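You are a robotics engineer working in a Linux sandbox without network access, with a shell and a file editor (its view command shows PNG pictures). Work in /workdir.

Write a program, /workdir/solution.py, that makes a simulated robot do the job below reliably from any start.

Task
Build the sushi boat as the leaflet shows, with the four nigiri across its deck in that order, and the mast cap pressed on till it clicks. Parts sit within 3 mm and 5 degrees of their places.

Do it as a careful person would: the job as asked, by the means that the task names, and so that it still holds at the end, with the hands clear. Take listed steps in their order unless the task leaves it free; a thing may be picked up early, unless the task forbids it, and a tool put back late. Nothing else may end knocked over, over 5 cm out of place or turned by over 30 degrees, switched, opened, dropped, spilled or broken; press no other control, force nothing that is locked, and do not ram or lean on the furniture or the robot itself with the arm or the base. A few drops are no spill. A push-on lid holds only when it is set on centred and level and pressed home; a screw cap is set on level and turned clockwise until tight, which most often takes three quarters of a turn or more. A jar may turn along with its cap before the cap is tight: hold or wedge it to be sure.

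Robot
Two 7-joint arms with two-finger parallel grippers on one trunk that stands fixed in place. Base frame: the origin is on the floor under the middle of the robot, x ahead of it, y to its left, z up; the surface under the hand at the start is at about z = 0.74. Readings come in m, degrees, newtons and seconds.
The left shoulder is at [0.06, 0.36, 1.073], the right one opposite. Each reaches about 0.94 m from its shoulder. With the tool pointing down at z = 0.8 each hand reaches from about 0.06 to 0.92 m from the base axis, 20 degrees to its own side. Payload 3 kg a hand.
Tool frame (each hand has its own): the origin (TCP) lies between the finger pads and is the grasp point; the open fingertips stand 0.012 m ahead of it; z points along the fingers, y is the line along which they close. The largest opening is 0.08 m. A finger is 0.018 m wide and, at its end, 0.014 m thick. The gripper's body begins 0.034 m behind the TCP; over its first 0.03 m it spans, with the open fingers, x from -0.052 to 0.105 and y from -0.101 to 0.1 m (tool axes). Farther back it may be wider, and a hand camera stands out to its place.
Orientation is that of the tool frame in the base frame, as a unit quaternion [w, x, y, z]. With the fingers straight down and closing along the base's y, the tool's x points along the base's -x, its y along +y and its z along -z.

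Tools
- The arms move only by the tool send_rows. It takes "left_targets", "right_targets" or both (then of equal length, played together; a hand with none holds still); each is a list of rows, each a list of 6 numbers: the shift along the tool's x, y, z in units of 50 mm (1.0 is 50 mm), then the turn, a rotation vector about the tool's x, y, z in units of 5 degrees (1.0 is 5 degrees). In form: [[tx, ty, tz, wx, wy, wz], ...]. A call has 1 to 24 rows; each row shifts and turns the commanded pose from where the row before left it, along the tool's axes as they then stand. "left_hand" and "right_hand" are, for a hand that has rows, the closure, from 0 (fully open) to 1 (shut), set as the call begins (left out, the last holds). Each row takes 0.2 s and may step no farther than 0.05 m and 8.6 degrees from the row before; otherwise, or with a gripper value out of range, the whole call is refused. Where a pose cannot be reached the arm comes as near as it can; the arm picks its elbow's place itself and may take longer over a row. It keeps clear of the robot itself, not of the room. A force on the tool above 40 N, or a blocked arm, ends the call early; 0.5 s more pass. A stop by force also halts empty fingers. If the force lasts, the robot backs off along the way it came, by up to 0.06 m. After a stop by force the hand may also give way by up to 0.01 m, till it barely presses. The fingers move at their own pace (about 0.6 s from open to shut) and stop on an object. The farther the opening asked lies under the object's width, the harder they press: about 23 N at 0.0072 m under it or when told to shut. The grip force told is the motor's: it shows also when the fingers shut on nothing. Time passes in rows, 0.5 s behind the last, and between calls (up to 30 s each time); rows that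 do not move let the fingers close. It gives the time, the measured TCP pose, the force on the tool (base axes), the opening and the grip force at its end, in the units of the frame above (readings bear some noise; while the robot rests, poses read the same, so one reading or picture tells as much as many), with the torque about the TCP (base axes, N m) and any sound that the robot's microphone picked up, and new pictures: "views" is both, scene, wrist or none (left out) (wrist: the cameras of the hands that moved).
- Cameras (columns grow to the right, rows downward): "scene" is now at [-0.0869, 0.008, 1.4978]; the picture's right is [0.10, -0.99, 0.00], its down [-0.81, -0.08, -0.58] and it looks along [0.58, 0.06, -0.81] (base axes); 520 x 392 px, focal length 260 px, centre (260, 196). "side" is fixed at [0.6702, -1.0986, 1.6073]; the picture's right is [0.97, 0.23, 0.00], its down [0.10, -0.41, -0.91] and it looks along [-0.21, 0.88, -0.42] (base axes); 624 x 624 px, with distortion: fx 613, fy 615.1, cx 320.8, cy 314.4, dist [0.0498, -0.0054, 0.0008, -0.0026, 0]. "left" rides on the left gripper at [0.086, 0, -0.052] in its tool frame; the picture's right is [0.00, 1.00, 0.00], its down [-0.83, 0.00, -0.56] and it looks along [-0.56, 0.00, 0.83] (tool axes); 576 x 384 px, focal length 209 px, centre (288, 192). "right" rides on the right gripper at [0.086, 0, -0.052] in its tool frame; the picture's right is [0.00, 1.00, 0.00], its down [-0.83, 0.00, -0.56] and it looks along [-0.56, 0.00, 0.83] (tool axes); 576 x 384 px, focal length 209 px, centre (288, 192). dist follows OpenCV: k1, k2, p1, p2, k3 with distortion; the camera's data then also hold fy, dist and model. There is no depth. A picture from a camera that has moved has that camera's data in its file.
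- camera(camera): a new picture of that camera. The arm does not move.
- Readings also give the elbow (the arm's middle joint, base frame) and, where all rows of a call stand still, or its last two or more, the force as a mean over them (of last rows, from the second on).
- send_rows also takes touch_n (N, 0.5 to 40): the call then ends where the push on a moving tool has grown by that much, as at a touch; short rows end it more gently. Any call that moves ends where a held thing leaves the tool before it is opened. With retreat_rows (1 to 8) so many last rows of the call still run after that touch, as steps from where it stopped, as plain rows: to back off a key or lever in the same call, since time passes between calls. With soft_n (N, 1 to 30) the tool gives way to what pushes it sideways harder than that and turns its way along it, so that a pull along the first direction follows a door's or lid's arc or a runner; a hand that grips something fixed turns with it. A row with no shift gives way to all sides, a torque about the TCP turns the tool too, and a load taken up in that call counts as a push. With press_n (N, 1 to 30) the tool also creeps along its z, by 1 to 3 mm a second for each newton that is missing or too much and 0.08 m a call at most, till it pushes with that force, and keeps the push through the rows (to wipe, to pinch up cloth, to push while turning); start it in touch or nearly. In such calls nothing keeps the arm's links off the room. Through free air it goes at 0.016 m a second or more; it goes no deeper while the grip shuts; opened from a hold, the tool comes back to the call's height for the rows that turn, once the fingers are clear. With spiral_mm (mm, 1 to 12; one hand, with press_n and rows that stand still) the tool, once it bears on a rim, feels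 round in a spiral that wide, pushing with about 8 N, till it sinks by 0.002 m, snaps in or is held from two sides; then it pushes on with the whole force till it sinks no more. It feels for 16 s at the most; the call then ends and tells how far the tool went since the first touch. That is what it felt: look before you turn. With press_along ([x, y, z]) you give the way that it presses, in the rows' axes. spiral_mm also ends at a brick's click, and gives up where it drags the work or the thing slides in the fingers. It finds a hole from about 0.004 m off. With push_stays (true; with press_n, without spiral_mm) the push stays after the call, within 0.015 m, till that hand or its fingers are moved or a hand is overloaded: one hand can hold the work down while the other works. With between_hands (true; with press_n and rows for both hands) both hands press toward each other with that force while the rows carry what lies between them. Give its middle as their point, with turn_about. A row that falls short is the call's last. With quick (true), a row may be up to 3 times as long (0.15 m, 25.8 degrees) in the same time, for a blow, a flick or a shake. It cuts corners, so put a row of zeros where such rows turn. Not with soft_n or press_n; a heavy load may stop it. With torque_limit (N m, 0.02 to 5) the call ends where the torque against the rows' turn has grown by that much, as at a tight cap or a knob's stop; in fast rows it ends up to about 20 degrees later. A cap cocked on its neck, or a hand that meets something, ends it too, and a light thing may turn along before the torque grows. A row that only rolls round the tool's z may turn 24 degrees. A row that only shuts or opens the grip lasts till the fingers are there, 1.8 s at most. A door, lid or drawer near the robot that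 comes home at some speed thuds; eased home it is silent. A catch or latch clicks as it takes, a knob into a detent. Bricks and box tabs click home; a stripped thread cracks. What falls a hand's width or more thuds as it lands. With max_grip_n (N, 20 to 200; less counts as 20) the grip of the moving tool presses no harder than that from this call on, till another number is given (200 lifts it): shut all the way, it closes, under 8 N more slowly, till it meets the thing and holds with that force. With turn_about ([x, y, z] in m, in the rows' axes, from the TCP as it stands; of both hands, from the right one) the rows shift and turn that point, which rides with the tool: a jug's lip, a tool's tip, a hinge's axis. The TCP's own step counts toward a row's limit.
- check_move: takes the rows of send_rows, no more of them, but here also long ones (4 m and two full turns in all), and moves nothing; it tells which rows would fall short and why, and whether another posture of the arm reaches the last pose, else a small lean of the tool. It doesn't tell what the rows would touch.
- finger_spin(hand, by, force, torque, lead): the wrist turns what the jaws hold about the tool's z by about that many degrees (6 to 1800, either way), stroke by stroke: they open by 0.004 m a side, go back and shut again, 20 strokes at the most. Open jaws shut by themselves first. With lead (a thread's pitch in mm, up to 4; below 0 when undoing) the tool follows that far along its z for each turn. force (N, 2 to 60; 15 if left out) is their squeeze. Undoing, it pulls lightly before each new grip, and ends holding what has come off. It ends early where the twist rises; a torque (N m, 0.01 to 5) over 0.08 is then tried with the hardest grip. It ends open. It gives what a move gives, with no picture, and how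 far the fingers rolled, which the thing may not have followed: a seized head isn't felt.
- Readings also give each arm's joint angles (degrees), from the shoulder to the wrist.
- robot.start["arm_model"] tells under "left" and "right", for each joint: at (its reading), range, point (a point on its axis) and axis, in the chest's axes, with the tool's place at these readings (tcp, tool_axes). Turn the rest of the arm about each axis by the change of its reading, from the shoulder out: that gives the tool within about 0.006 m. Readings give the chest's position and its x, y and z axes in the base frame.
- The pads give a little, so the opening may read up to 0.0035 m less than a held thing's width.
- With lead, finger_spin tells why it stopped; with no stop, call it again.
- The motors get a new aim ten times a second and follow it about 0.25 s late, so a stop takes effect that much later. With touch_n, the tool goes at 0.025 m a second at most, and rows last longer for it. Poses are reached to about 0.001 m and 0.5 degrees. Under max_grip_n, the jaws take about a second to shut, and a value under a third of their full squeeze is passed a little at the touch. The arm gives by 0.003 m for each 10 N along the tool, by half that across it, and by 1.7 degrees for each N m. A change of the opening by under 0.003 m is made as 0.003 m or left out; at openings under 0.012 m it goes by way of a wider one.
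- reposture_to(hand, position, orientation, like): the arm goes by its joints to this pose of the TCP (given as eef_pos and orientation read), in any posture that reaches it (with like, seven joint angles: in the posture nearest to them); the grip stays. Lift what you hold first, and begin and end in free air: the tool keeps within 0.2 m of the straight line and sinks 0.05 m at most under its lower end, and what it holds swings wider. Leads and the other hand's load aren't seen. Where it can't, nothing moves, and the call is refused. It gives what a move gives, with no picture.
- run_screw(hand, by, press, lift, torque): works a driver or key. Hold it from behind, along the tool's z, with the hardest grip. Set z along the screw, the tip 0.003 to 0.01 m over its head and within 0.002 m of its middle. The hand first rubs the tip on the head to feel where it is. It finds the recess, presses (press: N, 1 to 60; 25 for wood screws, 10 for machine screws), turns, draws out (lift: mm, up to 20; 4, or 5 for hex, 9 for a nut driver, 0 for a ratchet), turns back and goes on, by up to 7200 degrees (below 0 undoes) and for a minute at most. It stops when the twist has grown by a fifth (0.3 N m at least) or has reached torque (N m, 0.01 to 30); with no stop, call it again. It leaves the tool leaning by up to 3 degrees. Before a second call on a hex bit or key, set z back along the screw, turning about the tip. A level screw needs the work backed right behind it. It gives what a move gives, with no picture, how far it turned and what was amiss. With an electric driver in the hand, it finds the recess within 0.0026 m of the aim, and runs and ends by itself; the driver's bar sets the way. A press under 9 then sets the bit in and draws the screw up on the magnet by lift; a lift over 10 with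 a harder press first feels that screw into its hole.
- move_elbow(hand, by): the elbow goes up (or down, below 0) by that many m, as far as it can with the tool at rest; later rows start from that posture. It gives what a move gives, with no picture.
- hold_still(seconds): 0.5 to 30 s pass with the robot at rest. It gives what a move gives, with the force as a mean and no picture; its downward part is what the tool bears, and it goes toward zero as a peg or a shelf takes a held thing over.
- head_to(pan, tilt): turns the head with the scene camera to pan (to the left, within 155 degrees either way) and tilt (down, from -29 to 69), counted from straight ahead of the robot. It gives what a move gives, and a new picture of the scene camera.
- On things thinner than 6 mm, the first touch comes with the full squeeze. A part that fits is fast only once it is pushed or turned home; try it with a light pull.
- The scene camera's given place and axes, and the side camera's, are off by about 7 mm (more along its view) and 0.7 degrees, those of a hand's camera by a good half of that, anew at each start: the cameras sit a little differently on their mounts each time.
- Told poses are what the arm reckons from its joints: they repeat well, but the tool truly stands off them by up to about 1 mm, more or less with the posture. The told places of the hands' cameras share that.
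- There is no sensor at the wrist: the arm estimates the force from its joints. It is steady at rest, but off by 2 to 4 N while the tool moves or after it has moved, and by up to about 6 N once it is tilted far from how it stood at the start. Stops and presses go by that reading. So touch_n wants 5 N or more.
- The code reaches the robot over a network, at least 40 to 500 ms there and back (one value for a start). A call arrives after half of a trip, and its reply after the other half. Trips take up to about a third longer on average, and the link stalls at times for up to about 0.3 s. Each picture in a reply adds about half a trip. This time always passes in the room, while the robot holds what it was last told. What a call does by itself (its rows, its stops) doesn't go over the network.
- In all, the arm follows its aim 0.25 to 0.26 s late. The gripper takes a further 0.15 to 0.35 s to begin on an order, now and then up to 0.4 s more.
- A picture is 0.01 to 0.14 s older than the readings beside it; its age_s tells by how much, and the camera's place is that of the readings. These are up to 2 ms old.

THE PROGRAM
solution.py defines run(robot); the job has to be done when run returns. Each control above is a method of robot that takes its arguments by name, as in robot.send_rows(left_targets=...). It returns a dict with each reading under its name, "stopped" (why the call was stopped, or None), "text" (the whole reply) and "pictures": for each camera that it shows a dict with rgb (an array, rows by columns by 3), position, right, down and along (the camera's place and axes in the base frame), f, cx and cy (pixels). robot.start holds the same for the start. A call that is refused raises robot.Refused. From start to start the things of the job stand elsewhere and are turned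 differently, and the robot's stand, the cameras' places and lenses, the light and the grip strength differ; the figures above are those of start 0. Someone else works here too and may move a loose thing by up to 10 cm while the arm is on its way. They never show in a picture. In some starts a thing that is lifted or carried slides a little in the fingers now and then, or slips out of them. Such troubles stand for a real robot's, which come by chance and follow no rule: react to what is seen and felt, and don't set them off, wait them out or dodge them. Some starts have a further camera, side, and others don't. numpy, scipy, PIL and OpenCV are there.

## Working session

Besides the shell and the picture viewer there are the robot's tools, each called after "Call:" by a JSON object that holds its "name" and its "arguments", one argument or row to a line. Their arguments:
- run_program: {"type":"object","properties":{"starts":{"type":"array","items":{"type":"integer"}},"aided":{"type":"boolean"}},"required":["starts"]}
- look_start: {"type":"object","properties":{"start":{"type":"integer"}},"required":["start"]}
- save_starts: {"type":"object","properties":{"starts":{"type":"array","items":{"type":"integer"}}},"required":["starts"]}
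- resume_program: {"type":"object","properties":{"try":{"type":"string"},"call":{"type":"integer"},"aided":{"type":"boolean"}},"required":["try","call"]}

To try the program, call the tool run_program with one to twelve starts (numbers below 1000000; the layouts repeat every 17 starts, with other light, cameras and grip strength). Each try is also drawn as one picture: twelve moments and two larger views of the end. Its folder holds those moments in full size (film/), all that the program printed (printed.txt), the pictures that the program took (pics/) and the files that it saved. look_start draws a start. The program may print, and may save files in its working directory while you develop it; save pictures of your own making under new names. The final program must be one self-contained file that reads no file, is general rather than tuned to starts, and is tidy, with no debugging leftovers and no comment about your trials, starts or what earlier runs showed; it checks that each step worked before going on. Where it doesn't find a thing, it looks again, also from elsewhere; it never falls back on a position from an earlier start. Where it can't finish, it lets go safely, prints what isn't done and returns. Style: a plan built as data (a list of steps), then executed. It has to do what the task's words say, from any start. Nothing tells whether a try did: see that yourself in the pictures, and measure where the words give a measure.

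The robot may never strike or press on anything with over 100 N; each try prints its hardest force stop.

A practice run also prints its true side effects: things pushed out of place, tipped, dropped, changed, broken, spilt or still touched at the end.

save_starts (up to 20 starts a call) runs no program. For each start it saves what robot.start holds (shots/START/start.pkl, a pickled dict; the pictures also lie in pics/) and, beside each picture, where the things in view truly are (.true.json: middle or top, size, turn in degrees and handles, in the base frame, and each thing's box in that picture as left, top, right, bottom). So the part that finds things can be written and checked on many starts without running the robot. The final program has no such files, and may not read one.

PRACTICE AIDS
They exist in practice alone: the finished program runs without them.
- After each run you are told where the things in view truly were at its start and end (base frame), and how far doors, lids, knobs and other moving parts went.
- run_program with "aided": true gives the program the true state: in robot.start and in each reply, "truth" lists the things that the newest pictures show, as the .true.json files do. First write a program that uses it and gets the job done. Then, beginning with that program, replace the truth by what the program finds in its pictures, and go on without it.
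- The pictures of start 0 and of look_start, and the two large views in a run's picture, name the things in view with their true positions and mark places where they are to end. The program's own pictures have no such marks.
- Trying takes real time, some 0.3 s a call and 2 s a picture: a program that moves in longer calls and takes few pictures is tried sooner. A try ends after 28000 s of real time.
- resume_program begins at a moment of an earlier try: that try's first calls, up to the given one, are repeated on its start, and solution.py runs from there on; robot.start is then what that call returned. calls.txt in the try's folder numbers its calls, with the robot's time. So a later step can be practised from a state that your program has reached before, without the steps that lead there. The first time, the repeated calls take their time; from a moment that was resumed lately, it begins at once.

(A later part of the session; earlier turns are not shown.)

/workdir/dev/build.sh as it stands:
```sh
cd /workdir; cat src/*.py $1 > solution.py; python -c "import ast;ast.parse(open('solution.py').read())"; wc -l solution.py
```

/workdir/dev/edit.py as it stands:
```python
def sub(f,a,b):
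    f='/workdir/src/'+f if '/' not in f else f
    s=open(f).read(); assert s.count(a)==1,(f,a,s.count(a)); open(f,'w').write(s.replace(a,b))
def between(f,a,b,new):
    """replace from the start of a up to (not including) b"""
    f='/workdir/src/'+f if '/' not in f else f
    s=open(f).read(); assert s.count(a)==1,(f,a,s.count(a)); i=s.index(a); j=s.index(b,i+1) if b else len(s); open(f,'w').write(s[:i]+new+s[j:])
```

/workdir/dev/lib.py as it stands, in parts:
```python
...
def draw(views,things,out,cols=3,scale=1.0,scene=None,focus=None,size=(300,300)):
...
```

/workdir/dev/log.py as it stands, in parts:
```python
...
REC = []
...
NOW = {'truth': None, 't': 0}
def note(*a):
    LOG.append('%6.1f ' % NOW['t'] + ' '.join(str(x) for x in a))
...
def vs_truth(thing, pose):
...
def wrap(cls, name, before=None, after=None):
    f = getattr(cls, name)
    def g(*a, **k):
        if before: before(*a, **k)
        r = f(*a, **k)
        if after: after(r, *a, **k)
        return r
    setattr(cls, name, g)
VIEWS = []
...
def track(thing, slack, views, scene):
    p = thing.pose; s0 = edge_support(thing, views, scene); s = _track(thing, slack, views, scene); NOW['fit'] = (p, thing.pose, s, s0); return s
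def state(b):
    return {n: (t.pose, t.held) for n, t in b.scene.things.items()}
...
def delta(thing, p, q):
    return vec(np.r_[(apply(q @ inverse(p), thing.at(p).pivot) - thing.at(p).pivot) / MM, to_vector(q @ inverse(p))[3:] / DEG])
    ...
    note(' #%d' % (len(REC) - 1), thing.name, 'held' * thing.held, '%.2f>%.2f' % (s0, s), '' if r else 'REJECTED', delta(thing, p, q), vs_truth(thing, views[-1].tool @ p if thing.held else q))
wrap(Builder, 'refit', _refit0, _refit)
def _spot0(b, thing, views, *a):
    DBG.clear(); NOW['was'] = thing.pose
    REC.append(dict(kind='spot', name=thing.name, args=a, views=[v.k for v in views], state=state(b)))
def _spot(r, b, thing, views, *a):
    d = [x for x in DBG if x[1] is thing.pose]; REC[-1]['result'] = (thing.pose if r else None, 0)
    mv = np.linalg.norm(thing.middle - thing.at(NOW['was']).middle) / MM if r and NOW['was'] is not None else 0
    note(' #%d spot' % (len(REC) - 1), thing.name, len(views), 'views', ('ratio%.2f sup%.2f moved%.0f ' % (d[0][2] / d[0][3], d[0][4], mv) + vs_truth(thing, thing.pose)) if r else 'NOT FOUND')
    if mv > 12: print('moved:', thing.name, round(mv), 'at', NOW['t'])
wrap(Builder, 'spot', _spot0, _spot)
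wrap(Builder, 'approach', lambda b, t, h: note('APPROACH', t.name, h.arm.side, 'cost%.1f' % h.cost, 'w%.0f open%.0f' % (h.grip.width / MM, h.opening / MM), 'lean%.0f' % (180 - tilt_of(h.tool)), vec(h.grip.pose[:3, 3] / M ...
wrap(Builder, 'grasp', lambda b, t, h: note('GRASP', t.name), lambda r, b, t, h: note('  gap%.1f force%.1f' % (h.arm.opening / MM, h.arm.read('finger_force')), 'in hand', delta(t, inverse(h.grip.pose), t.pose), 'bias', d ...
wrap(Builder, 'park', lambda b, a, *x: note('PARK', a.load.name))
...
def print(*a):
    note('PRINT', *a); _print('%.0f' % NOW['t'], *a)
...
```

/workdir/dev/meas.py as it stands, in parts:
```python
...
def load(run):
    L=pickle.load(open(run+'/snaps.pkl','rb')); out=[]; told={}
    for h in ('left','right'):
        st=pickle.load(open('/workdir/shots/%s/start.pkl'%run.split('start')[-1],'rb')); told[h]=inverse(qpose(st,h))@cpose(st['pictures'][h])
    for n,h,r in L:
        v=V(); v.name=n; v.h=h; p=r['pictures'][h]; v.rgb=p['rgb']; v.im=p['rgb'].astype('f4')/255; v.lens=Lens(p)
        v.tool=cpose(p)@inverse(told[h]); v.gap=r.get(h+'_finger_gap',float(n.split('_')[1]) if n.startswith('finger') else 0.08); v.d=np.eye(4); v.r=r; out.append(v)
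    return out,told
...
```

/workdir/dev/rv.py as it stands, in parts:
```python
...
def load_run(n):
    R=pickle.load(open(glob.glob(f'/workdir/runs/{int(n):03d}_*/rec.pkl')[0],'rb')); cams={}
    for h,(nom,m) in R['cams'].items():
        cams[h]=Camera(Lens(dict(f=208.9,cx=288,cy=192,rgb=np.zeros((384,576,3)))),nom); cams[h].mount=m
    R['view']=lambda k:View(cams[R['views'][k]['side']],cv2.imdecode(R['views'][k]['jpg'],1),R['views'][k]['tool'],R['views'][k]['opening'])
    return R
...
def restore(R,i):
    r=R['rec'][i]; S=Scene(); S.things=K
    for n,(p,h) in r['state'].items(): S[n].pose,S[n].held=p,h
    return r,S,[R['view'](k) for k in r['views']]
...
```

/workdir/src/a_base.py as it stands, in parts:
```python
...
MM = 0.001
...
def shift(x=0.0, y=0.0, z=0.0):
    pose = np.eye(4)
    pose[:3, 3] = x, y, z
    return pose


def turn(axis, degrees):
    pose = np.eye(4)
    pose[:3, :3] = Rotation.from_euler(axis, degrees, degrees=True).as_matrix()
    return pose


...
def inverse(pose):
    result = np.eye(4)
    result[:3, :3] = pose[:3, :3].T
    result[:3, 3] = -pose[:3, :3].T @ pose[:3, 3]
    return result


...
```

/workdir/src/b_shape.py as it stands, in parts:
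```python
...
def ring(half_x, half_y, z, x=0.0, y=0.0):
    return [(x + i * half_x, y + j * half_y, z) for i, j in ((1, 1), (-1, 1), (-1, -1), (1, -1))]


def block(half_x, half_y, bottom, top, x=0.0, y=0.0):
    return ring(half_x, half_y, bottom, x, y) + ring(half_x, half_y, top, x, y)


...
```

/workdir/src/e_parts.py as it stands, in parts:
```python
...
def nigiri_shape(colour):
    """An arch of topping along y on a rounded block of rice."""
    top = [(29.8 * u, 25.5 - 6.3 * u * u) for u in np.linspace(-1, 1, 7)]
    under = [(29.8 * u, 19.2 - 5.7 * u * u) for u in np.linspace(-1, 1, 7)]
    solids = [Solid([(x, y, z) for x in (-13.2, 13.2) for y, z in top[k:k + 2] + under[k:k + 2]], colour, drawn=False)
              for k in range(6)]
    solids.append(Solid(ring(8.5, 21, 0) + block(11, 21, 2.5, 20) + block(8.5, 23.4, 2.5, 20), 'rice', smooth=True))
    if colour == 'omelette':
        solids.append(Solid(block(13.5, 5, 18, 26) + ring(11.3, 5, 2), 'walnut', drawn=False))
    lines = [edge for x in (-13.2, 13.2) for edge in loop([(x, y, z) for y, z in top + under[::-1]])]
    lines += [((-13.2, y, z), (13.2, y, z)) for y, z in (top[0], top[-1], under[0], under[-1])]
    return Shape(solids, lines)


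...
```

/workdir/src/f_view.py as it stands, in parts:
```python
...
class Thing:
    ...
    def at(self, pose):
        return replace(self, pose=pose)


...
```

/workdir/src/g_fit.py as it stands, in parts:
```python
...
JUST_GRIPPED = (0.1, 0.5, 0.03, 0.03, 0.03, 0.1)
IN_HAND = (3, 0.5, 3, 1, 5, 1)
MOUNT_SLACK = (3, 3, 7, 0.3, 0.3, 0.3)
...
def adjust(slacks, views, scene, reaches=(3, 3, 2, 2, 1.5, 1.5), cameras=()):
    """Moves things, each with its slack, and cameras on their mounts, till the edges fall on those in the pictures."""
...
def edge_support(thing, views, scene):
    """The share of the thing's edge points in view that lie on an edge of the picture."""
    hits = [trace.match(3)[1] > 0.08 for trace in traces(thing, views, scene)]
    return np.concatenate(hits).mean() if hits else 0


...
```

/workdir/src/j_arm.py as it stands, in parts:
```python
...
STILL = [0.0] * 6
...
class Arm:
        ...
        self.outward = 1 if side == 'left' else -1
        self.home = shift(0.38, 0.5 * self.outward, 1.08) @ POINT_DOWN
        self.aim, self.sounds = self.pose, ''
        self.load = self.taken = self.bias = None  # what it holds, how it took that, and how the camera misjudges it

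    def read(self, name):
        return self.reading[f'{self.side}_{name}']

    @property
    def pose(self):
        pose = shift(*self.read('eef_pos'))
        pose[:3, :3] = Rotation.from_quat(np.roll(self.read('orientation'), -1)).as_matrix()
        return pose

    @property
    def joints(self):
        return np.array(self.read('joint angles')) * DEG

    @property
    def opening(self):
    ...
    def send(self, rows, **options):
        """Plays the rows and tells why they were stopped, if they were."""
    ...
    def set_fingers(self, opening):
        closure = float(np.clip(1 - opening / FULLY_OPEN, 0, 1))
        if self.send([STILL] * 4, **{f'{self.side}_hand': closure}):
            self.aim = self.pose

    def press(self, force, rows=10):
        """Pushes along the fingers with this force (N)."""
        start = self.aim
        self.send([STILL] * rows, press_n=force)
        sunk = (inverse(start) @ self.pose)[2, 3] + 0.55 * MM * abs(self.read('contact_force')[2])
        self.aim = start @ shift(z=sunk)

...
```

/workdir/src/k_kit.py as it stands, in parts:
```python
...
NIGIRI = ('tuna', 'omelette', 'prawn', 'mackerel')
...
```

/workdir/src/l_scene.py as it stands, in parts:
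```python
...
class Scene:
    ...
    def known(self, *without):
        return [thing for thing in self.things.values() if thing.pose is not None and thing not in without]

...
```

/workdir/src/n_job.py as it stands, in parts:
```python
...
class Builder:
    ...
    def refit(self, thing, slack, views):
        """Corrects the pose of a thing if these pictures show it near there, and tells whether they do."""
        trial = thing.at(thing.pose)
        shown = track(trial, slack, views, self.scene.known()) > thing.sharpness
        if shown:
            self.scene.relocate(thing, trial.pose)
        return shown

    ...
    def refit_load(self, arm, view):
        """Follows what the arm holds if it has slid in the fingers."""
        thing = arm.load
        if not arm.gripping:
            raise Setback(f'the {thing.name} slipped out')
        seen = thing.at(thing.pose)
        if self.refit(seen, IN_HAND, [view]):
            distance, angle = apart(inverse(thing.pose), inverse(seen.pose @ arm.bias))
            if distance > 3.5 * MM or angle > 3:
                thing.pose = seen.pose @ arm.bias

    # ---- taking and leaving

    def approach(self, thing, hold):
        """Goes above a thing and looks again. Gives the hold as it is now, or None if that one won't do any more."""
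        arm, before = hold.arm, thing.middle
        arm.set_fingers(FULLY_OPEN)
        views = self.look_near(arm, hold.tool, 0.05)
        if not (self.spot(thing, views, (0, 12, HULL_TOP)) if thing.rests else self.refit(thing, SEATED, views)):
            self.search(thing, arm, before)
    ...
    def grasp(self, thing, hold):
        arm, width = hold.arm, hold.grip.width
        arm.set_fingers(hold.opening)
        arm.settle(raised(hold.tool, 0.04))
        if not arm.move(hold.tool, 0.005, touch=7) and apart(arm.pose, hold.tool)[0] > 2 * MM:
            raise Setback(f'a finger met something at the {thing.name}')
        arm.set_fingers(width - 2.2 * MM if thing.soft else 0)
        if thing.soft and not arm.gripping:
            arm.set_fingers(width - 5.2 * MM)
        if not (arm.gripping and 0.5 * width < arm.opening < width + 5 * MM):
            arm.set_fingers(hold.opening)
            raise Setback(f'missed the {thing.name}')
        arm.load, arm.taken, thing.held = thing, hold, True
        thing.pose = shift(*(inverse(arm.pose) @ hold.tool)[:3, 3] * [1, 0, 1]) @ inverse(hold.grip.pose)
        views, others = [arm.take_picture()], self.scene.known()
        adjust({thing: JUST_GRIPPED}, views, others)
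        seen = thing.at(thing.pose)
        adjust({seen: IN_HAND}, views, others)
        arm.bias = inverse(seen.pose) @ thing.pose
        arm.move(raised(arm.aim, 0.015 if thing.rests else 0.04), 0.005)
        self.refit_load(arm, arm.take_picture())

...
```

View /workdir/v/d.png

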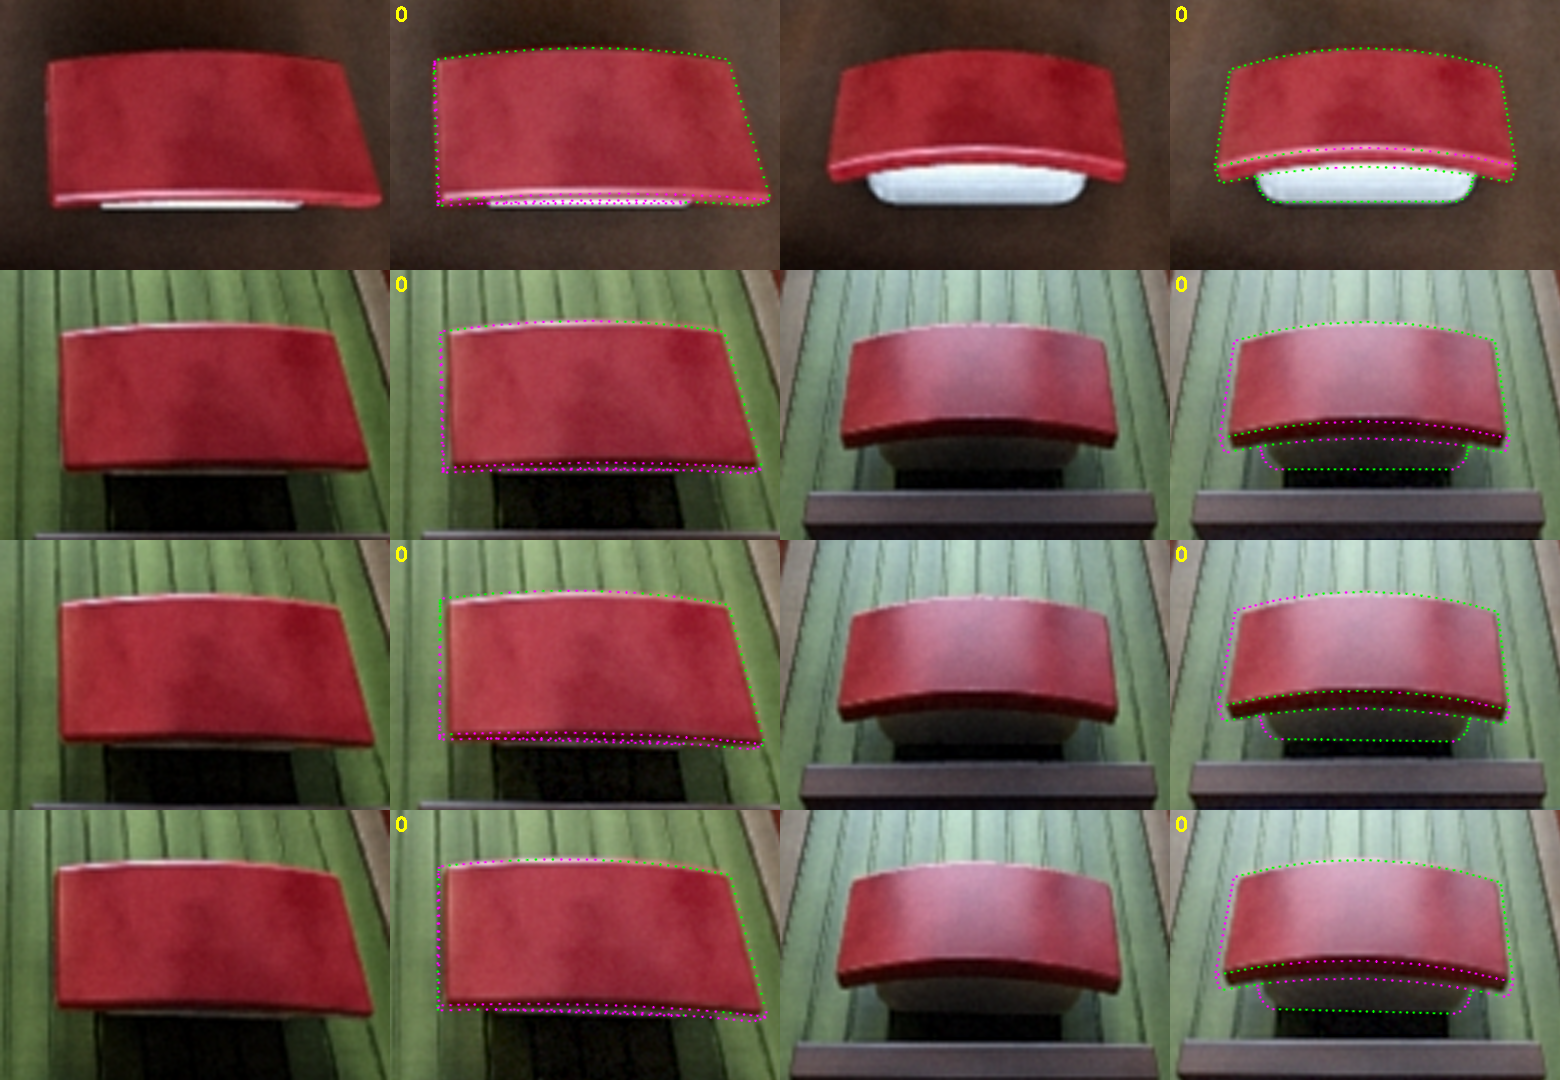

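```bash
cd /workdir && sed -n '164,235p' runs/022_start3/log.txt | grep -v hull | cut -c1-150; cat > dev/q4.py <<'E'
exec(open('/workdir/dev/rv.py').read().split("if __name__")[0])
R=load_run('22'); ims=[]
for i,names in ((113,NIGIRI[:2]),(135,NIGIRI)):
    r,S,V=restore(R,i); ts=[]
    for n in names:
        t=S[n]
        tr=[x for x in R['views'][r['views'][-1]]['truth'] if x['name']==n+' nigiri']
        if tr:
            tr=tr[0]; t.pose=shift(tr['centre'][0],tr['centre'][1],tr['foot_top_z'][0])@turn('z',tr['yaw']); ts.append(t)
    for v in V:
        ims+=[draw([v],ts,None,1,3,S.known(),ts[-1] if i==113 else ts[-2],(780,560))]
cv2.imwrite('/workdir/v/d.png',np.vstack([np.hstack(ims[i:i+2]) for i in range(0,len(ims),2)]))
E
export OMP_NUM_THREADS=1 OPENBLAS_NUM_THREADS=1; python3 dev/q4.py
```

```text
 806.7  #110 omelette held 0.42>0.90  [-2.3 -0.6 0.9 -0.6 -0.4 -0.3] err[0.1 -0.1 0.0] yaw-0.4 tilt0/0
 806.7 RELEASE omelette F [1.5 -1.3 0.6]
 817.7  #112 omelette  0.69>0.79  [-0.7 -0.5 -0.3 1.6 0.1 -0.0] err[-0.3 -0.1 -0.2] yaw-0.5 tilt2/0
 817.7 IN PLACE omelette
 817.7 APPROACH prawn left cost0.3 w60 open78 lean10 [0.2 0.0 17.3] call 394
 828.6 TRUTH prawn nigiri moved [16.0 66.0 0.0]
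 831.8  #113 spot prawn 2 views ratio0.77 sup0.95 moved68 err[-0.2 -0.3 0.2] yaw0.5 tilt0/0
 831.8 PRINT moved: prawn 68 at 831.8
 831.8 APPROACH prawn left cost0.2 w60 open78 lean10 [0.2 0.0 17.3] call 401
 843.6  #114 spot prawn 2 views ratio0.44 sup0.80 moved1 err[0.3 -0.3 -0.5] yaw0.0 tilt0/0
 843.6 GRASP prawn
 858.9  #115 prawn held 0.69>0.80  [-0.6 0.1 0.2 0.2 0.3 -0.0] err[0.0 -0.1 -0.3] yaw-0.1 tilt0/0
 858.9   gap58.0 force3.0 in hand [-0.1 0.1 0.3 0.0 -0.0 -0.0] bias [0.4 0.2 -0.4 0.3 0.5 -0.2]
 858.9 INSERT prawn call 413
 871.5  #116 prawn held 0.52>0.85  [-0.3 0.2 -0.0 0.1 1.2 -0.3] err[0.2 -0.8 -1.0] yaw-0.6 tilt0/0
 878.2  #118 prawn held 0.53>0.87  [-0.4 0.1 -0.0 0.1 1.2 -0.2] err[0.4 -0.0 -0.2] yaw0.3 tilt0/0
 884.8  #120 prawn held 0.56>0.86  [-0.5 0.2 0.2 0.3 0.9 -0.1] err[0.4 -0.5 -1.0] yaw0.4 tilt0/0
 893.3  #122 prawn held 0.54>0.86  [-0.5 0.2 0.1 0.3 1.3 -0.2] err[0.5 -0.2 -0.2] yaw-0.6 tilt0/0
 893.3 RELEASE prawn F [0.4 -0.2 2.1]
 904.0  #124 prawn  0.80>0.86  [-0.2 0.2 -0.5 1.0 0.1 -0.0] err[-0.1 -0.3 -0.6] yaw-0.5 tilt1/0
 904.0 IN PLACE prawn
 904.0 APPROACH mackerel left cost0.0 w60 open78 lean0 [-0.0 0.0 17.3] call 438
 917.5  #125 spot mackerel 2 views ratio0.66 sup0.62 moved1 err[-0.5 -0.5 -0.0] yaw0.3 tilt2/0
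 917.5 GRASP mackerel
 931.5   stop: stopped in row 4 (left hand): the held thing left the tool;  heard None F [0.6 1.8 1.6]
 935.9  #126 mackerel held 0.72>0.73  [-0.0 -0.1 0.0 0.0 -0.0 0.1] err[0.2 -0.9 -0.3] yaw0.2 tilt2/0
 935.9   gap57.7 force2.9 in hand [0.4 -0.6 0.1 0.0 -0.0 -0.0] bias [0.3 -0.1 -0.2 0.4 -0.3 -0.1]
 935.9 INSERT mackerel call 454
 946.3  #127 mackerel held 0.67>0.69  [-0.4 0.1 0.2 -0.2 0.4 -0.1] err[-0.2 -0.6 -0.3] yaw-0.3 tilt0/2
 952.9  #129 mackerel held 0.70>0.82  [-0.7 -0.5 0.4 -0.4 0.1 -0.1] err[-0.4 -0.8 0.2] yaw0.5 tilt0/2
 959.5  #131 mackerel held 0.68>0.68  [-0.0 0.1 -0.1 -0.4 0.2 -0.1] err[-0.1 0.3 -0.1] yaw0.5 tilt1/2
 966.2  #133 mackerel held 0.38>0.57  [-2.0 -0.1 0.8 -0.4 0.4 0.1] err[-0.5 -0.1 0.1] yaw-0.5 tilt0/1
 966.2 RELEASE mackerel F [0.6 0.7 1.7]
 976.9  #135 mackerel  0.61>0.56  [0.3 0.6 0.8 1.6 0.1 0.0] err[0.3 0.6 0.7] yaw0.5 tilt1/0
 976.9 IN PLACE mackerel
 976.9 APPROACH mast right cost0.0 w8 open26 lean0 [0.0 0.0 158.0] call 478
1002.6  #136 mast  0.71>0.73  [-0.3 -0.4 -0.6 -0.0 0.1 -0.3] err[-0.4 -0.3 -0.2] yaw-0.3 tilt0/0
1002.6 GRASP mast
1020.8  #137 mast held 0.84>0.87  [1.4 0.1 -0.7 -0.1 -1.1 -0.0] err[-0.7 -0.2 -0.8] yaw0.5 tilt0/0
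1020.8   gap8.1 force26.1 in hand [0.1 -0.1 -0.7 0.0 0.0 0.0] bias [-3.5 -0.1 1.5 0.1 2.2 0.7]
1020.8 INSERT mast call 495
1028.9  #138 mast held 0.84>0.80  [0.7 -0.0 0.2 -0.0 -1.1 -0.1] err[-0.7 -0.3 -0.5] yaw0.4 tilt0/0
1033.9  #140 mast held 0.79>0.82  [0.6 0.1 -0.4 0.0 -0.7 -0.1] err[-0.7 0.0 -0.4] yaw0.4 tilt0/0
1037.4  #142 mast held 0.80>0.78  [1.4 0.0 -0.2 -0.1 -1.6 -0.1] err[-0.2 -0.4 -0.5] yaw-0.4 tilt0/0
1049.0  #144 mast held 0.79>0.82  [0.2 -0.0 -0.3 -0.2 -0.6 -0.0] err[-0.4 -0.3 -0.9] yaw-0.2 tilt0/0
1049.0 RELEASE mast F [-0.9 -1.8 0.9]
1060.0  #146 mast  0.72>0.77  [-0.0 -0.3 -1.2 0.0 -0.3 -0.2] err[-0.0 -0.4 -0.8] yaw-0.7 tilt0/0
1060.0 IN PLACE mast
1060.0 APPROACH sail right cost0.0 w14 open32 lean0 [0.0 0.0 83.0] call 516
1080.4  #147 sail  0.61>0.61  [-0.2 -0.2 0.0 0.1 0.1 -0.1] err[-0.2 -0.1 0.0] yaw-0.1 tilt0/0
1080.4 GRASP sail
1099.1  #148 sail held 0.79>0.82  [0.1 0.1 -0.1 0.1 -0.0 -0.2] err[0.5 -0.3 -0.2] yaw0.2 tilt0/0
1099.1   gap13.6 force25.6 in hand [-0.1 0.4 0.2 -0.0 -0.0 0.1] bias [-0.1 -0.2 -0.0 -0.5 0.1 0.2]
1099.1 INSERT sail call 532
1111.1  #149 sail held 0.79>0.79  [-0.2 -0.0 0.2 0.0 -0.2 -0.2] err[0.2 -0.2 -0.3] yaw0.3 tilt0/0
1111.1  #151 mast  0.72>0.74  [0.2 0.5 -0.0 0.1 -0.3 -0.0] err[-0.2 -0.4 0.5] yaw-0.6 tilt0/0
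1117.9  #152 sail held 0.82>0.82  [-0.2 -0.0 0.1 0.1 -0.2 -0.2] err[-0.2 0.1 0.0] yaw0.5 tilt1/0Traceback (most recent call last):
  File "/workdir/dev/q4.py", line 11, in <module>
    ims+=[draw([v],ts,None,1,3,S.known(),ts[-1] if i==113 else ts[-2],(780,560))]
          ~~~~^^^^^^^^^^^^^^^^^^^^^^^^^^^^^^^^^^^^^^^^^^^^^^^^^^^^^^^^^^^^^^^^^^
  File "<string>", line 30, in draw
    return _nx.concatenate(arrs, 0, dtype=dtype, casting=casting)
           ~~~~~~~~~~~~~~~^^^^^^^^^^^^^^^^^^^^^^^^^^^^^^^^^^^^^^^
ValueError: need at least one array to concatenate
```

View /workdir/v/d.png

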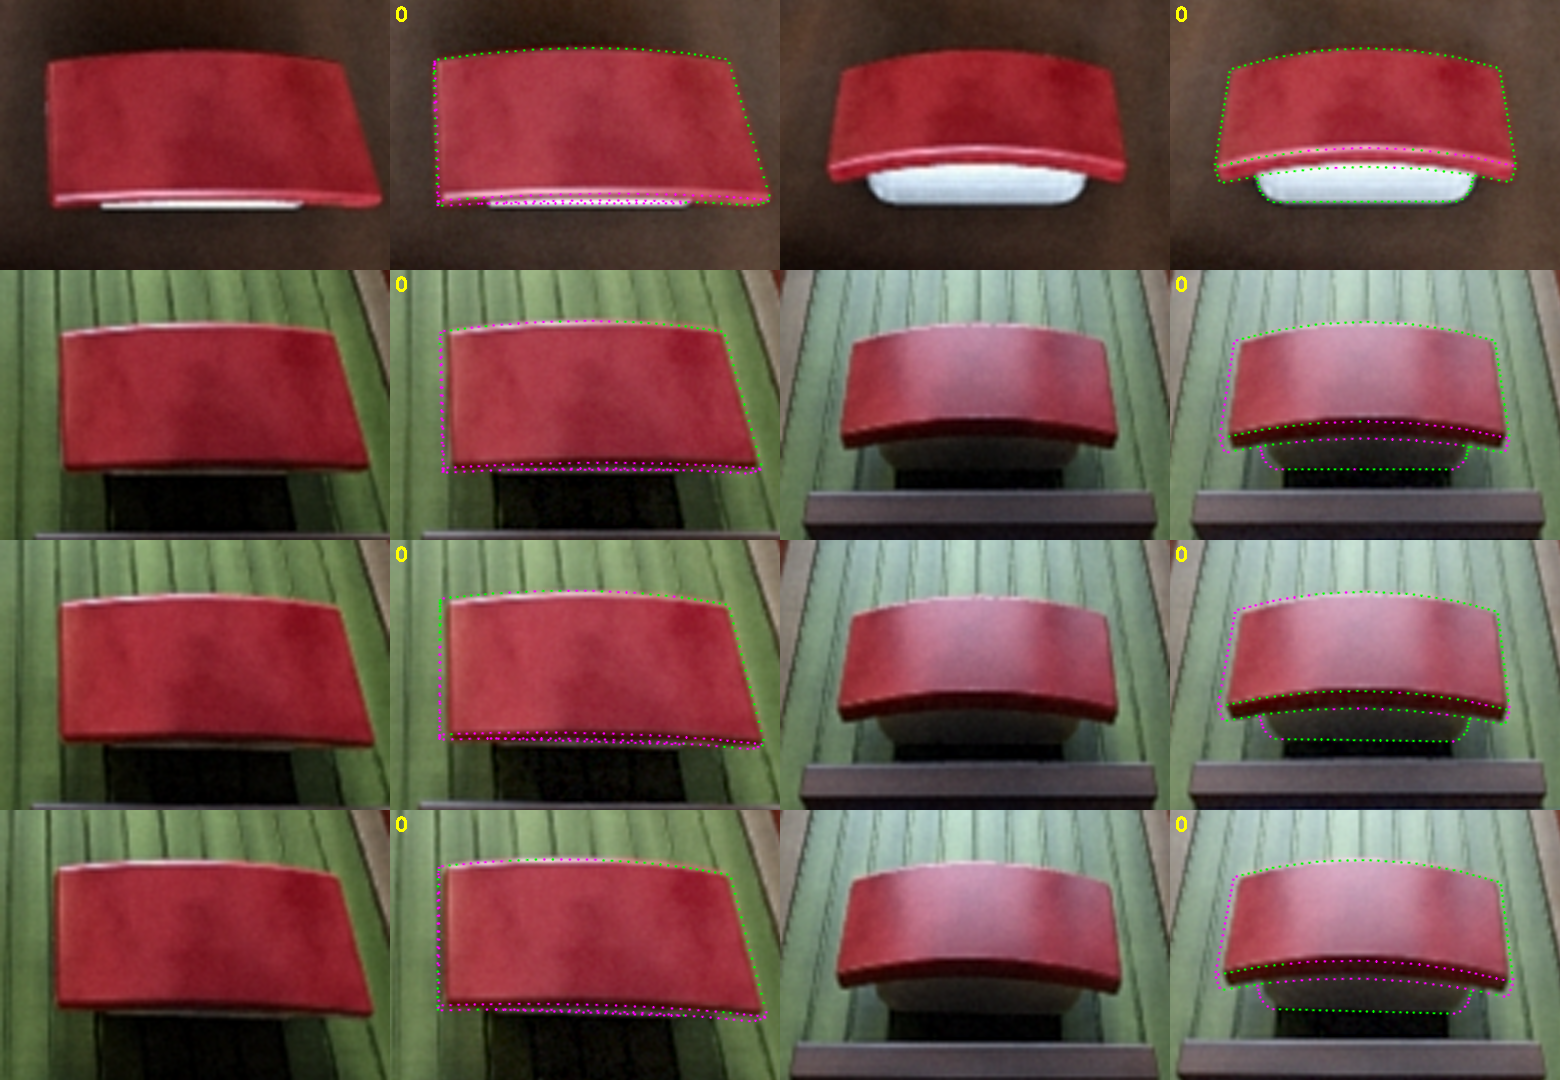

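```bash
cd /workdir && cp solution.py keep/dev_last.py && cat > solution.py <<'E'
import numpy as np, cv2
S=[0.0]*6
def run(robot):
    def f(mm,n=4,pic=None):
        r=robot.send_rows(left_targets=[S]*n,left_hand=float(1-mm/80),**({'views':'wrist'} if pic else {}))
        print(mm,'gap %.1f force %.1f'%(r['left_finger_gap']*1000,r['left_finger_force']),r['stopped'],r['left_contact_force'],r['time_s'])
        if pic: cv2.imwrite(pic+'.png',r['pictures']['left']['rgb'][...,::-1])
        return r
    f(78,pic='a0')
    f(63); f(57.4,pic='a1'); f(57.4); f(78,pic='a2')
    r=f(57.4,pic='a3'); print(r['text'][:700]); f(57.4); f(78,pic='a4')
    for k in range(3):
        f(57.4); f(57.4); f(78)
    f(78,pic='a5')
    for k in range(3):
        f(62); f(57.4); f(57.4); f(78)
    f(78,pic='a6')
E
```

```text
(no output)
```

Call:
{"name": "resume_program", "arguments": {
  "try": "022_start3",
  "call": 252
}}

```text
start 3: the program ran to its end; ended at 616 s after 31 calls; force stops 0; side effects: none; picture: runs/023_start3/film.png
truly, at the start (base frame, m): boat hull middle [0.573, 0.102, 0.782], turned -87.0 degrees; bamboo deck middle [0.415, 0.094, 0.754], turned -93.0 degrees; boat cabin middle [0.535, 0.434, 0.763], turned 68.0 degrees; cabin roof middle [0.566, 0.584, 0.756], turned 101.0 degrees; boat railing middle [0.334, -0.179, 0.752], turned -95.0 degrees; boat railing middle [0.443, -0.124, 0.752], turned -102.0 degrees; boat mast middle [0.525, -0.235, 0.834], turned -90.0 degrees; boat sail middle [0.61, -0.197, 0.809], turned -90.0 degrees; tuna nigiri middle [0.416, 0.559, 0.753], turned -83.0 degrees; omelette nigiri middle [0.639, 0.437, 0.753], turned -18.0 degrees; prawn nigiri middle [0.376, 0.362, 0.765], turned -20.0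 degrees; mackerel nigiri middle [0.64, 0.512, 0.753], turned 120.0 degrees; mast cap middle [0.705, -0.161, 0.749], turned 54.0 degrees; sushi slate middle [0.388, 0.406, 0.746], turned -94.0 degrees
truly, at the end (base frame, m): boat hull middle [0.573, 0.102, 0.782], turned -87.0 degrees; bamboo deck middle [0.57, 0.148, 0.794], turned -87.0 degrees; boat cabin middle [0.561, 0.296, 0.815], turned -177.0 degrees; cabin roof middle [0.56, 0.297, 0.846], turned -176.0 degrees; boat railing middle [0.632, 0.152, 0.804], turned -87.0 degrees; boat railing middle [0.509, 0.145, 0.804], turned -87.0 degrees; boat mast middle [0.525, -0.235, 0.834], turned -90.0 degrees; boat sail middle [0.61, -0.197, 0.809], turned -90.0 degrees; tuna nigiri middle [0.416, 0.559, 0.753], turned -84.0 degrees; omelette nigiri middle [0.639, 0.437, 0.753], turned -18.0 degrees; prawn nigiri middle [0.376, 0.362, 0.765], turned -20.0 degrees; mackerel nigiri middle [0.64, 0.512, 0.753], turned 120.0 degrees; mast cap middle [0.705, -0.161, 0.749], turned 54.0 degrees; sushi slate middle [0.388, 0.406, 0.746], turned -94.0 degrees
78 gap 79.5 force 0.0 None [2.1, -0.1, 0.8] 555.8
63 gap 62.6 force 0.0 None [2.2, 0.0, 0.9] 558.2
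57.4 gap 53.4 force 14.7 stopped in row 3 (left hand): the held thing left the tool; the commanded pose is now the measured one [2.0, -0.1, 0.7] 559.9
57.4 gap 57.7 force 1.0 None [2.0, -0.2, 1.0] 561.8
78 gap 77.7 force 0.1 None [2.0, 0.0, 0.9] 563.9
57.4 gap 56.5 force 2.8 None [2.0, 0.0, 0.9] 566.4
time_s: 566.4
left_eef_pos: [0.4161, 0.5594, 0.7579]
left_orientation: [0.012, 0.743, -0.669, 0.026]
left_contact_force: [2.0, 0.0, 0.9]
left_mean force: [2.01, 0.02, 0.92]
left_moment: [-0.07, -0.03, 0.01]
left_finger_gap: 0.0565
left_finger_force: 2.8
left_joint angles: [-35.6, 21.7, 6.1, 151.3, 7.4, 7.4, 58.8]
left_elbow: [0.222, 0.4652, 1.336]
right_eef_pos: [0.38, -0.5001, 1.0801]
right_orientation: [0.0, 0.0, 1.0, 0.0]
right_contact_force: [0.7, -2.5, -2.2]
right_mean force: [0.71, -2.5, -2.19]
right_moment: [0.22, 0.11, 0.08]
right_finger_gap: 0.0212
right_finger_force: 0.1
right_joint angles: [-23.5, -36.4, -0.1, 151.6, -0.1, 64.8, -23.5]
right_elbow: [-0.0509, -0.3122, 1.3759]
left 
57.4 gap 56.5 force 2.8 None [2.0, 0.0, 1.0] 568.4
78 gap 78.6 force 0.0 None [2.1, -0.1, 0.9] 570.4
57.4 gap 56.3 force 2.1 None [2.2, 0.2, 1.0] 572.9
57.4 gap 56.3 force 2.1 None [2.0, 0.0, 1.1] 574.6
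78 gap 78.3 force 0.0 None [2.1, 0.0, 0.9] 576.5
57.4 gap 56.3 force 2.7 None [2.1, 0.1, 1.0] 578.6
57.4 gap 56.3 force 2.6 None [2.1, 0.0, 1.1] 580.4
78 gap 78.3 force 0.0 None [2.0, -0.1, 0.9] 582.4
57.4 gap 56.3 force 2.1 None [2.1, 0.0, 1.1] 584.5
57.4 gap 56.3 force 2.1 None [2.1, -0.1, 1.1] 586.2
78 gap 78.3 force 0.1 None [2.0, -0.1, 1.0] 588.4
78 gap 78.3 force 0.1 None [2.0, -0.1, 1.0] 590.1
62 gap 62.3 force 0.1 None [2.0, -0.1, 1.0] 592.4
57.4 gap 57.7 force 0.5 None [2.0, 0.0, 1.0] 594.5
57.4 gap 57.7 force 0.9 None [2.0, -0.1, 1.0] 596.2
78 gap 77.7 force 0.0 None [2.0, 0.0, 1.0] 598.3
62 gap 61.8 force 0.0 None [2.0, -0.1, 0.9] 600.5
57.4 gap 56.5 force 2.7 None [2.1, -0.1, 1.1] 602.6
57.4 gap 56.3 force 2.4 None [2.2, 0.1, 1.0] 604.3
78 gap 78.3 force 0.1 None [1.9, 0.0, 1.0] 606.5
62 gap 62.3 force 0.3 None [2.0, -0.1, 1.0] 608.5
57.4 gap 56.3 force 2.8 None [2.0, 0.1, 1.0] 610.5
57.4 gap 56.3 force 3.3 None [2.1, 0.0, 1.0] 612.2
78 gap 78.3 force 0.1 None [2.0, 0.0, 0.9] 614.3
78 gap 78.3 force 0.0 None [1.9, -0.1, 1.0] 616.0
```

```bash
cd /workdir && cat > solution.py <<'E'
import numpy as np, cv2
S=[0.0]*6
def run(robot):
    def f(mm,n=4):
        r=robot.send_rows(left_targets=[S]*n,left_hand=float(1-mm/80))
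        return '%.1f/%.1f%s'%(r['left_finger_gap']*1000,r['left_finger_force'],'!' if r['stopped'] else '')
    for mm in (60.5,60,59.5,59,58.7,58.4,58.1,57.8,57.5,57,56.5,56,55,59,58):
        out=[]
        for k in range(4):
            f((66,78)[k%2]); out.append(f(mm,1)+' '+f(mm,2))
        print(mm,' | '.join(out))
    f(78)
E
```

```text
(no output)
```

Call:
{"name": "resume_program", "arguments": {
  "try": "022_start3",
  "call": 252
}}

```text
start 3: the program ran to its end; ended at 855 s after 181 calls; force stops 0; side effects: none; picture: runs/024_start3/film.png
truly, at the start (base frame, m): boat hull middle [0.573, 0.102, 0.782], turned -87.0 degrees; bamboo deck middle [0.415, 0.094, 0.754], turned -93.0 degrees; boat cabin middle [0.535, 0.434, 0.763], turned 68.0 degrees; cabin roof middle [0.566, 0.584, 0.756], turned 101.0 degrees; boat railing middle [0.334, -0.179, 0.752], turned -95.0 degrees; boat railing middle [0.443, -0.124, 0.752], turned -102.0 degrees; boat mast middle [0.525, -0.235, 0.834], turned -90.0 degrees; boat sail middle [0.61, -0.197, 0.809], turned -90.0 degrees; tuna nigiri middle [0.416, 0.559, 0.753], turned -83.0 degrees; omelette nigiri middle [0.639, 0.437, 0.753], turned -18.0 degrees; prawn nigiri middle [0.376, 0.362, 0.765], turned -20.0 degrees; mackerel nigiri middle [0.64, 0.512, 0.753], turned 120.0 degrees; mast cap middle [0.705, -0.161, 0.749], turned 54.0 degrees; sushi slate middle [0.388, 0.406, 0.746], turned -94.0 degrees
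truly, at the end (base frame, m): boat hull middle [0.573, 0.102, 0.782], turned -87.0 degrees; bamboo deck middle [0.57, 0.148, 0.794], turned -87.0 degrees; boat cabin middle [0.561, 0.296, 0.815], turned -177.0 degrees; cabin roof middle [0.56, 0.297, 0.846], turned -176.0 degrees; boat railing middle [0.632, 0.152, 0.804], turned -87.0 degrees; boat railing middle [0.509, 0.145, 0.804], turned -87.0 degrees; boat mast middle [0.525, -0.235, 0.834], turned -90.0 degrees; boat sail middle [0.61, -0.197, 0.809], turned -90.0 degrees; tuna nigiri middle [0.416, 0.559, 0.753], turned -84.0 degrees; omelette nigiri middle [0.639, 0.437, 0.753], turned -18.0 degrees; prawn nigiri middle [0.376, 0.362, 0.765], turned -20.0 degrees; mackerel nigiri middle [0.64, 0.512, 0.753], turned 120.0 degrees; mast cap middle [0.705, -0.161, 0.749], turned 54.0 degrees; sushi slate middle [0.388, 0.406, 0.746], turned -94.0 degrees
60.5 60.6/0.1 60.6/0.0 | 60.6/0.1 60.6/0.1 | 60.6/0.1 60.6/0.1 | 60.6/0.1 60.6/0.0
60 59.7/0.5 59.7/0.4 | 60.0/0.3 60.0/0.2 | 60.0/0.6 60.0/0.8 | 60.3/0.4 60.3/0.7
59.5 59.4/1.1 59.4/0.1 | 59.7/0.6 59.7/0.4 | 59.2/0.1 59.4/0.9 | 59.7/0.5 59.7/0.1
59 58.9/1.3 58.9/1.2 | 58.0/2.6 58.0/2.5 | 59.2/0.6 59.2/1.2 | 58.0/2.9 58.0/3.0
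58.7 57.7/3.0 57.7/2.7 | 58.0/2.7 57.7/2.7 | 57.7/2.8 57.7/2.4 | 57.7/2.8 57.7/3.4
58.4 55.4/17.2 58.6/0.6 | 57.1/2.6 57.1/2.8 | 58.3/0.8 58.3/1.6 | 58.6/0.4 58.6/1.1
58.1 58.0/0.7 58.0/1.0 | 58.3/0.8 58.3/1.1 | 57.1/3.0 57.1/2.5 | 58.3/1.1 58.3/1.2
57.8 57.7/1.6 57.7/1.0 | 56.8/2.7 56.8/2.7 | 57.1/3.2 56.8/3.3 | 57.1/2.5 57.1/2.4
57.5 57.7/0.1 57.7/0.1 | 56.3/3.1 56.3/2.2 | 57.7/0.9 57.7/1.3 | 56.3/2.8 56.3/2.4
57 53.6/16.4 57.4/0.6 | 56.0/2.1 56.0/2.7 | 57.4/0.6 57.4/1.0 | 56.0/2.3 56.0/2.7
56.5 56.3/1.5 56.5/1.3 | 55.7/3.3 55.7/2.5 | 55.7/2.9 55.7/3.1 | 55.7/2.7 55.7/2.4
56 56.3/1.7 56.3/2.2 | 55.7/2.9! 55.7/3.2 | 56.3/1.7 56.3/1.9 | 56.0/1.1 56.3/1.5
55 55.1/2.7! 55.1/3.1 | 55.1/2.9 55.1/3.0! | 55.1/2.9! 55.1/2.9 | 55.1/2.3! 55.1/3.1
59 59.2/0.0 59.2/0.1 | 59.2/0.1 59.2/0.1 | 59.2/0.1 59.2/0.1 | 59.2/0.1 59.2/0.0
58 58.0/0.0 58.0/0.1 | 58.0/0.0 58.0/0.0 | 58.0/0.1 58.0/0.0 | 58.0/0.2 58.0/0.0
```

```bash
cd /workdir && cat > /tmp/e.py <<'E'
exec(open('dev/edit.py').read())
sub('src/j_arm.py','''    @property
    def gripping(self):
        return self.opening > 3 * MM and self.read('finger_force') > 0.7
''','''    def feels(self, force=0.6):
        """Whether the fingers press on something with this force (N); a doubtful reading is taken again."""
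        readings = [self.read('finger_force')]
        while len(readings) < 4 and abs(np.mean(readings) - force) < 0.7:
            self.send([STILL])
            readings.append(self.read('finger_force'))
        return self.opening > 3 * MM and np.mean(readings) > force
''')
sub('src/j_arm.py','''    def press(self, force''','''    def squeeze_gently(self, width, opening):
        """The jaws bite hard on a thing that is much wider than asked, so each try asks just a little less."""
        for depth in np.arange(1, 5, 0.3):
            self.set_fingers(width - depth * MM)
            if self.feels(1.7):
                return
            self.set_fingers(opening)

    def press(self, force''')
sub('src/n_job.py','''        arm.set_fingers(width - 2.2 * MM if thing.soft else 0)
        if thing.soft and not arm.gripping:
            arm.set_fingers(width - 5.2 * MM)
        if not (arm.gripping and''','''        if thing.soft:
            arm.squeeze_gently(width, hold.opening)
        else:
            arm.set_fingers(0)
        if not (arm.feels() and''')
s=open('src/n_job.py').read().replace('arm.gripping','arm.feels()'); open('src/n_job.py','w').write(s)
s=open('src/k_kit.py').read().replace('59.6','60').replace('26.4','27'); open('src/k_kit.py','w').write(s)
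sub('src/e_parts.py','25.5 - 6.3 * u * u','25.5 - 6.5 * u * u')
sub('src/e_parts.py','19.2 - 5.7 * u * u','19.4 - 5.9 * u * u')
sub('src/e_parts.py','ring(8.5, 21, 0) + block(11, 21, 2.5, 20) + block(8.5, 23.4, 2.5, 20)','ring(9, 20.2, 0) + block(11.7, 20.2, 3, 20) + block(9, 23, 3, 20)')
s=open('src/e_parts.py').read().replace('13.2, 13.2','13, 13').replace('((-13.2, y, z), (13.2, y, z))','((-13, y, z), (13, y, z))'); open('src/e_parts.py','w').write(s)
E
python3 /tmp/e.py; sed -n '1,200p' runs/022_start3/log.txt | grep -n 'deck' | cut -c1-160; grep -n '13' src/e_parts.py | cut -c1-140
```

```text
4:  81.0  #3 spot deck 14 views ratio0.98 sup0.66 moved0 err[-0.1 -0.6 -0.7] yaw0.3 tilt0/0
15:  81.0 APPROACH deck left cost0.0 w8 open26 lean0 [100.3 0.0 26.0] call 39
16: 129.4  #14 spot deck 2 views ratio1.03 sup0.83 moved1 err[-0.1 -0.2 -0.5] yaw0.3 tilt0/0
17: 129.4 GRASP deck
18: 149.5  #15 deck held 0.82>0.85  [0.4 0.2 -0.3 -0.3 0.1 -0.5] err[0.7 1.0 0.2] yaw0.3 tilt0/0
20: 149.5 INSERT deck call 57
21: 158.7  #16 deck held 0.56>0.79  [0.6 0.1 -1.0 -0.6 0.5 -0.6] err[0.7 0.8 -0.3] yaw-0.6 tilt0/0
23: 165.3  #18 deck held 0.57>0.74  [0.7 0.1 -0.9 -0.6 0.7 -0.6] err[0.7 0.8 0.8] yaw-0.3 tilt0/1
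25: 172.1  #20 deck held 0.56>0.83  [1.6 -0.3 6.2 -0.9 -7.8 -0.7] err[0.5 0.9 0.1] yaw0.4 tilt0/1
27: 182.5  #22 deck held 0.37>0.76  [1.2 -0.0 -0.5 -0.1 -1.8 -0.0] err[-0.3 0.8 -6.7] yaw0.5 tilt0/7
28: 182.5 RELEASE deck F [0.4 2.5 7.2]
30: 194.4  #24 deck  0.59>0.63  [0.0 -0.1 0.7 -0.6 0.4 0.3] err[-0.0 0.6 -5.4] yaw0.8 tilt1/8
31: 194.4 IN PLACE deck
44: 264.1 TRUTH bamboo deck moved [0.0 0.0 -6.0]
29:    solids += [Solid(block(3.9, 35, 13, 28, x), 'walnut') for x in (-100.3, 100.3)]
50:    solids = [Solid([(x, y, z) for x in (-13, 13) for y, z in top[k:k + 2] + under[k:k + 2]], colour, drawn=False)
54:        solids.append(Solid(block(13.5, 5, 18, 26) + ring(11.3, 5, 2), 'walnut', drawn=False))
55:    lines = [edge for x in (-13, 13) for edge in loop([(x, y, z) for y, z in top + under[::-1]])]
56:    lines += [((-13, y, z), (13, y, z)) for y, z in (top[0], top[-1], under[0], under[-1])]
106:    sections = [[(9, 0, 13.2, 12.3), (9, 0, 14.7, -7)], [(10, 6, 14.7, -7), (11, 6, 22.6, -19), (11, 3, 26, -34)]]
```

```bash
cd /workdir && cat > /tmp/e.py <<'E'
exec(open('dev/edit.py').read())
between('src/n_job.py','        seen = thing.at(thing.pose)\n        if self.refit(seen','    # ---- taking and leaving','''        stayed, slid = (thing.at(thing.pose @ inverse(arm.bias)) for _ in range(2))
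        adjust({stayed: STEADY}, [view], self.scene.known())
        support = track(slid, IN_HAND, [view], self.scene.known())
        if support > max(thing.sharpness, edge_support(stayed, [view], self.scene.known()) + 0.2):
            thing.pose = slid.pose @ arm.bias

''')
sub('src/g_fit.py','IN_HAND =','STEADY = (0.3, 0.3, 0.3, 0.3, 0.3, 0.3)\nIN_HAND =')
s=open('dev/log.py').read()
s=s.replace('''wrap(Builder, 'refit', _refit0, _refit)''','''wrap(Builder, 'refit', _refit0, _refit)
def _load0(b, arm, view):
    NOW['prior'] = arm.load.pose
    REC.append(dict(kind='load', name=arm.load.name, views=[view.k], state=state(b), bias=arm.bias, ref=NOW['ref']))
def _load(r, b, arm, view):
    p, q, s, s0 = NOW['fit']; thing = arm.load; REC[-1]['result'] = (q, s); took = thing.pose is not NOW['prior']
    note(' #%d' % (len(REC) - 1), thing.name, 'held %.2f>%.2f' % (s0, s), 'SLID' * took, delta(thing, NOW['prior'], q @ arm.bias), vs_truth(thing, view.tool @ NOW['prior']),
         *(['now', vs_truth(thing, view.tool @ thing.pose)] if took else []))
wrap(Builder, 'refit_load', _load0, _load)
wrap(Arm, 'squeeze_gently', after=lambda r, a, *x: note('  squeezed', '%.1f/%.1f' % (a.opening / MM, a.read('finger_force'))))''')
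s=s.replace("lambda b, t, h: note('GRASP', t.name)","lambda b, t, h: (note('GRASP', t.name), NOW.update(ref=len(VIEWS)))")
open('dev/log.py','w').write(s)
E
python3 /tmp/e.py; cat dev/edit.py; sed -n '/def refit_load/,/taking and leaving/p' src/n_job.py; bash dev/build.sh dev/log.py; python3 -c "import ast;ast.parse(open('solution.py').read())"
```

```text
def sub(f,a,b):
    f='/workdir/src/'+f if '/' not in f else f
    s=open(f).read(); assert s.count(a)==1,(f,a,s.count(a)); open(f,'w').write(s.replace(a,b))
def between(f,a,b,new):
    """replace from the start of a up to (not including) b"""
    f='/workdir/src/'+f if '/' not in f else f
    s=open(f).read(); assert s.count(a)==1,(f,a,s.count(a)); i=s.index(a); j=s.index(b,i+1) if b else len(s); open(f,'w').write(s[:i]+new+s[j:])
    def refit_load(self, arm, view):
        """Follows what the arm holds if it has slid in the fingers."""
        thing = arm.load
        if not arm.feels():
            raise Setback(f'the {thing.name} slipped out')
        stayed, slid = (thing.at(thing.pose @ inverse(arm.bias)) for _ in range(2))
        adjust({stayed: STEADY}, [view], self.scene.known())
        support = track(slid, IN_HAND, [view], self.scene.known())
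        if support > max(thing.sharpness, edge_support(stayed, [view], self.scene.known()) + 0.2):
            thing.pose = slid.pose @ arm.bias

    # ---- taking and leaving
1917 solution.py
```

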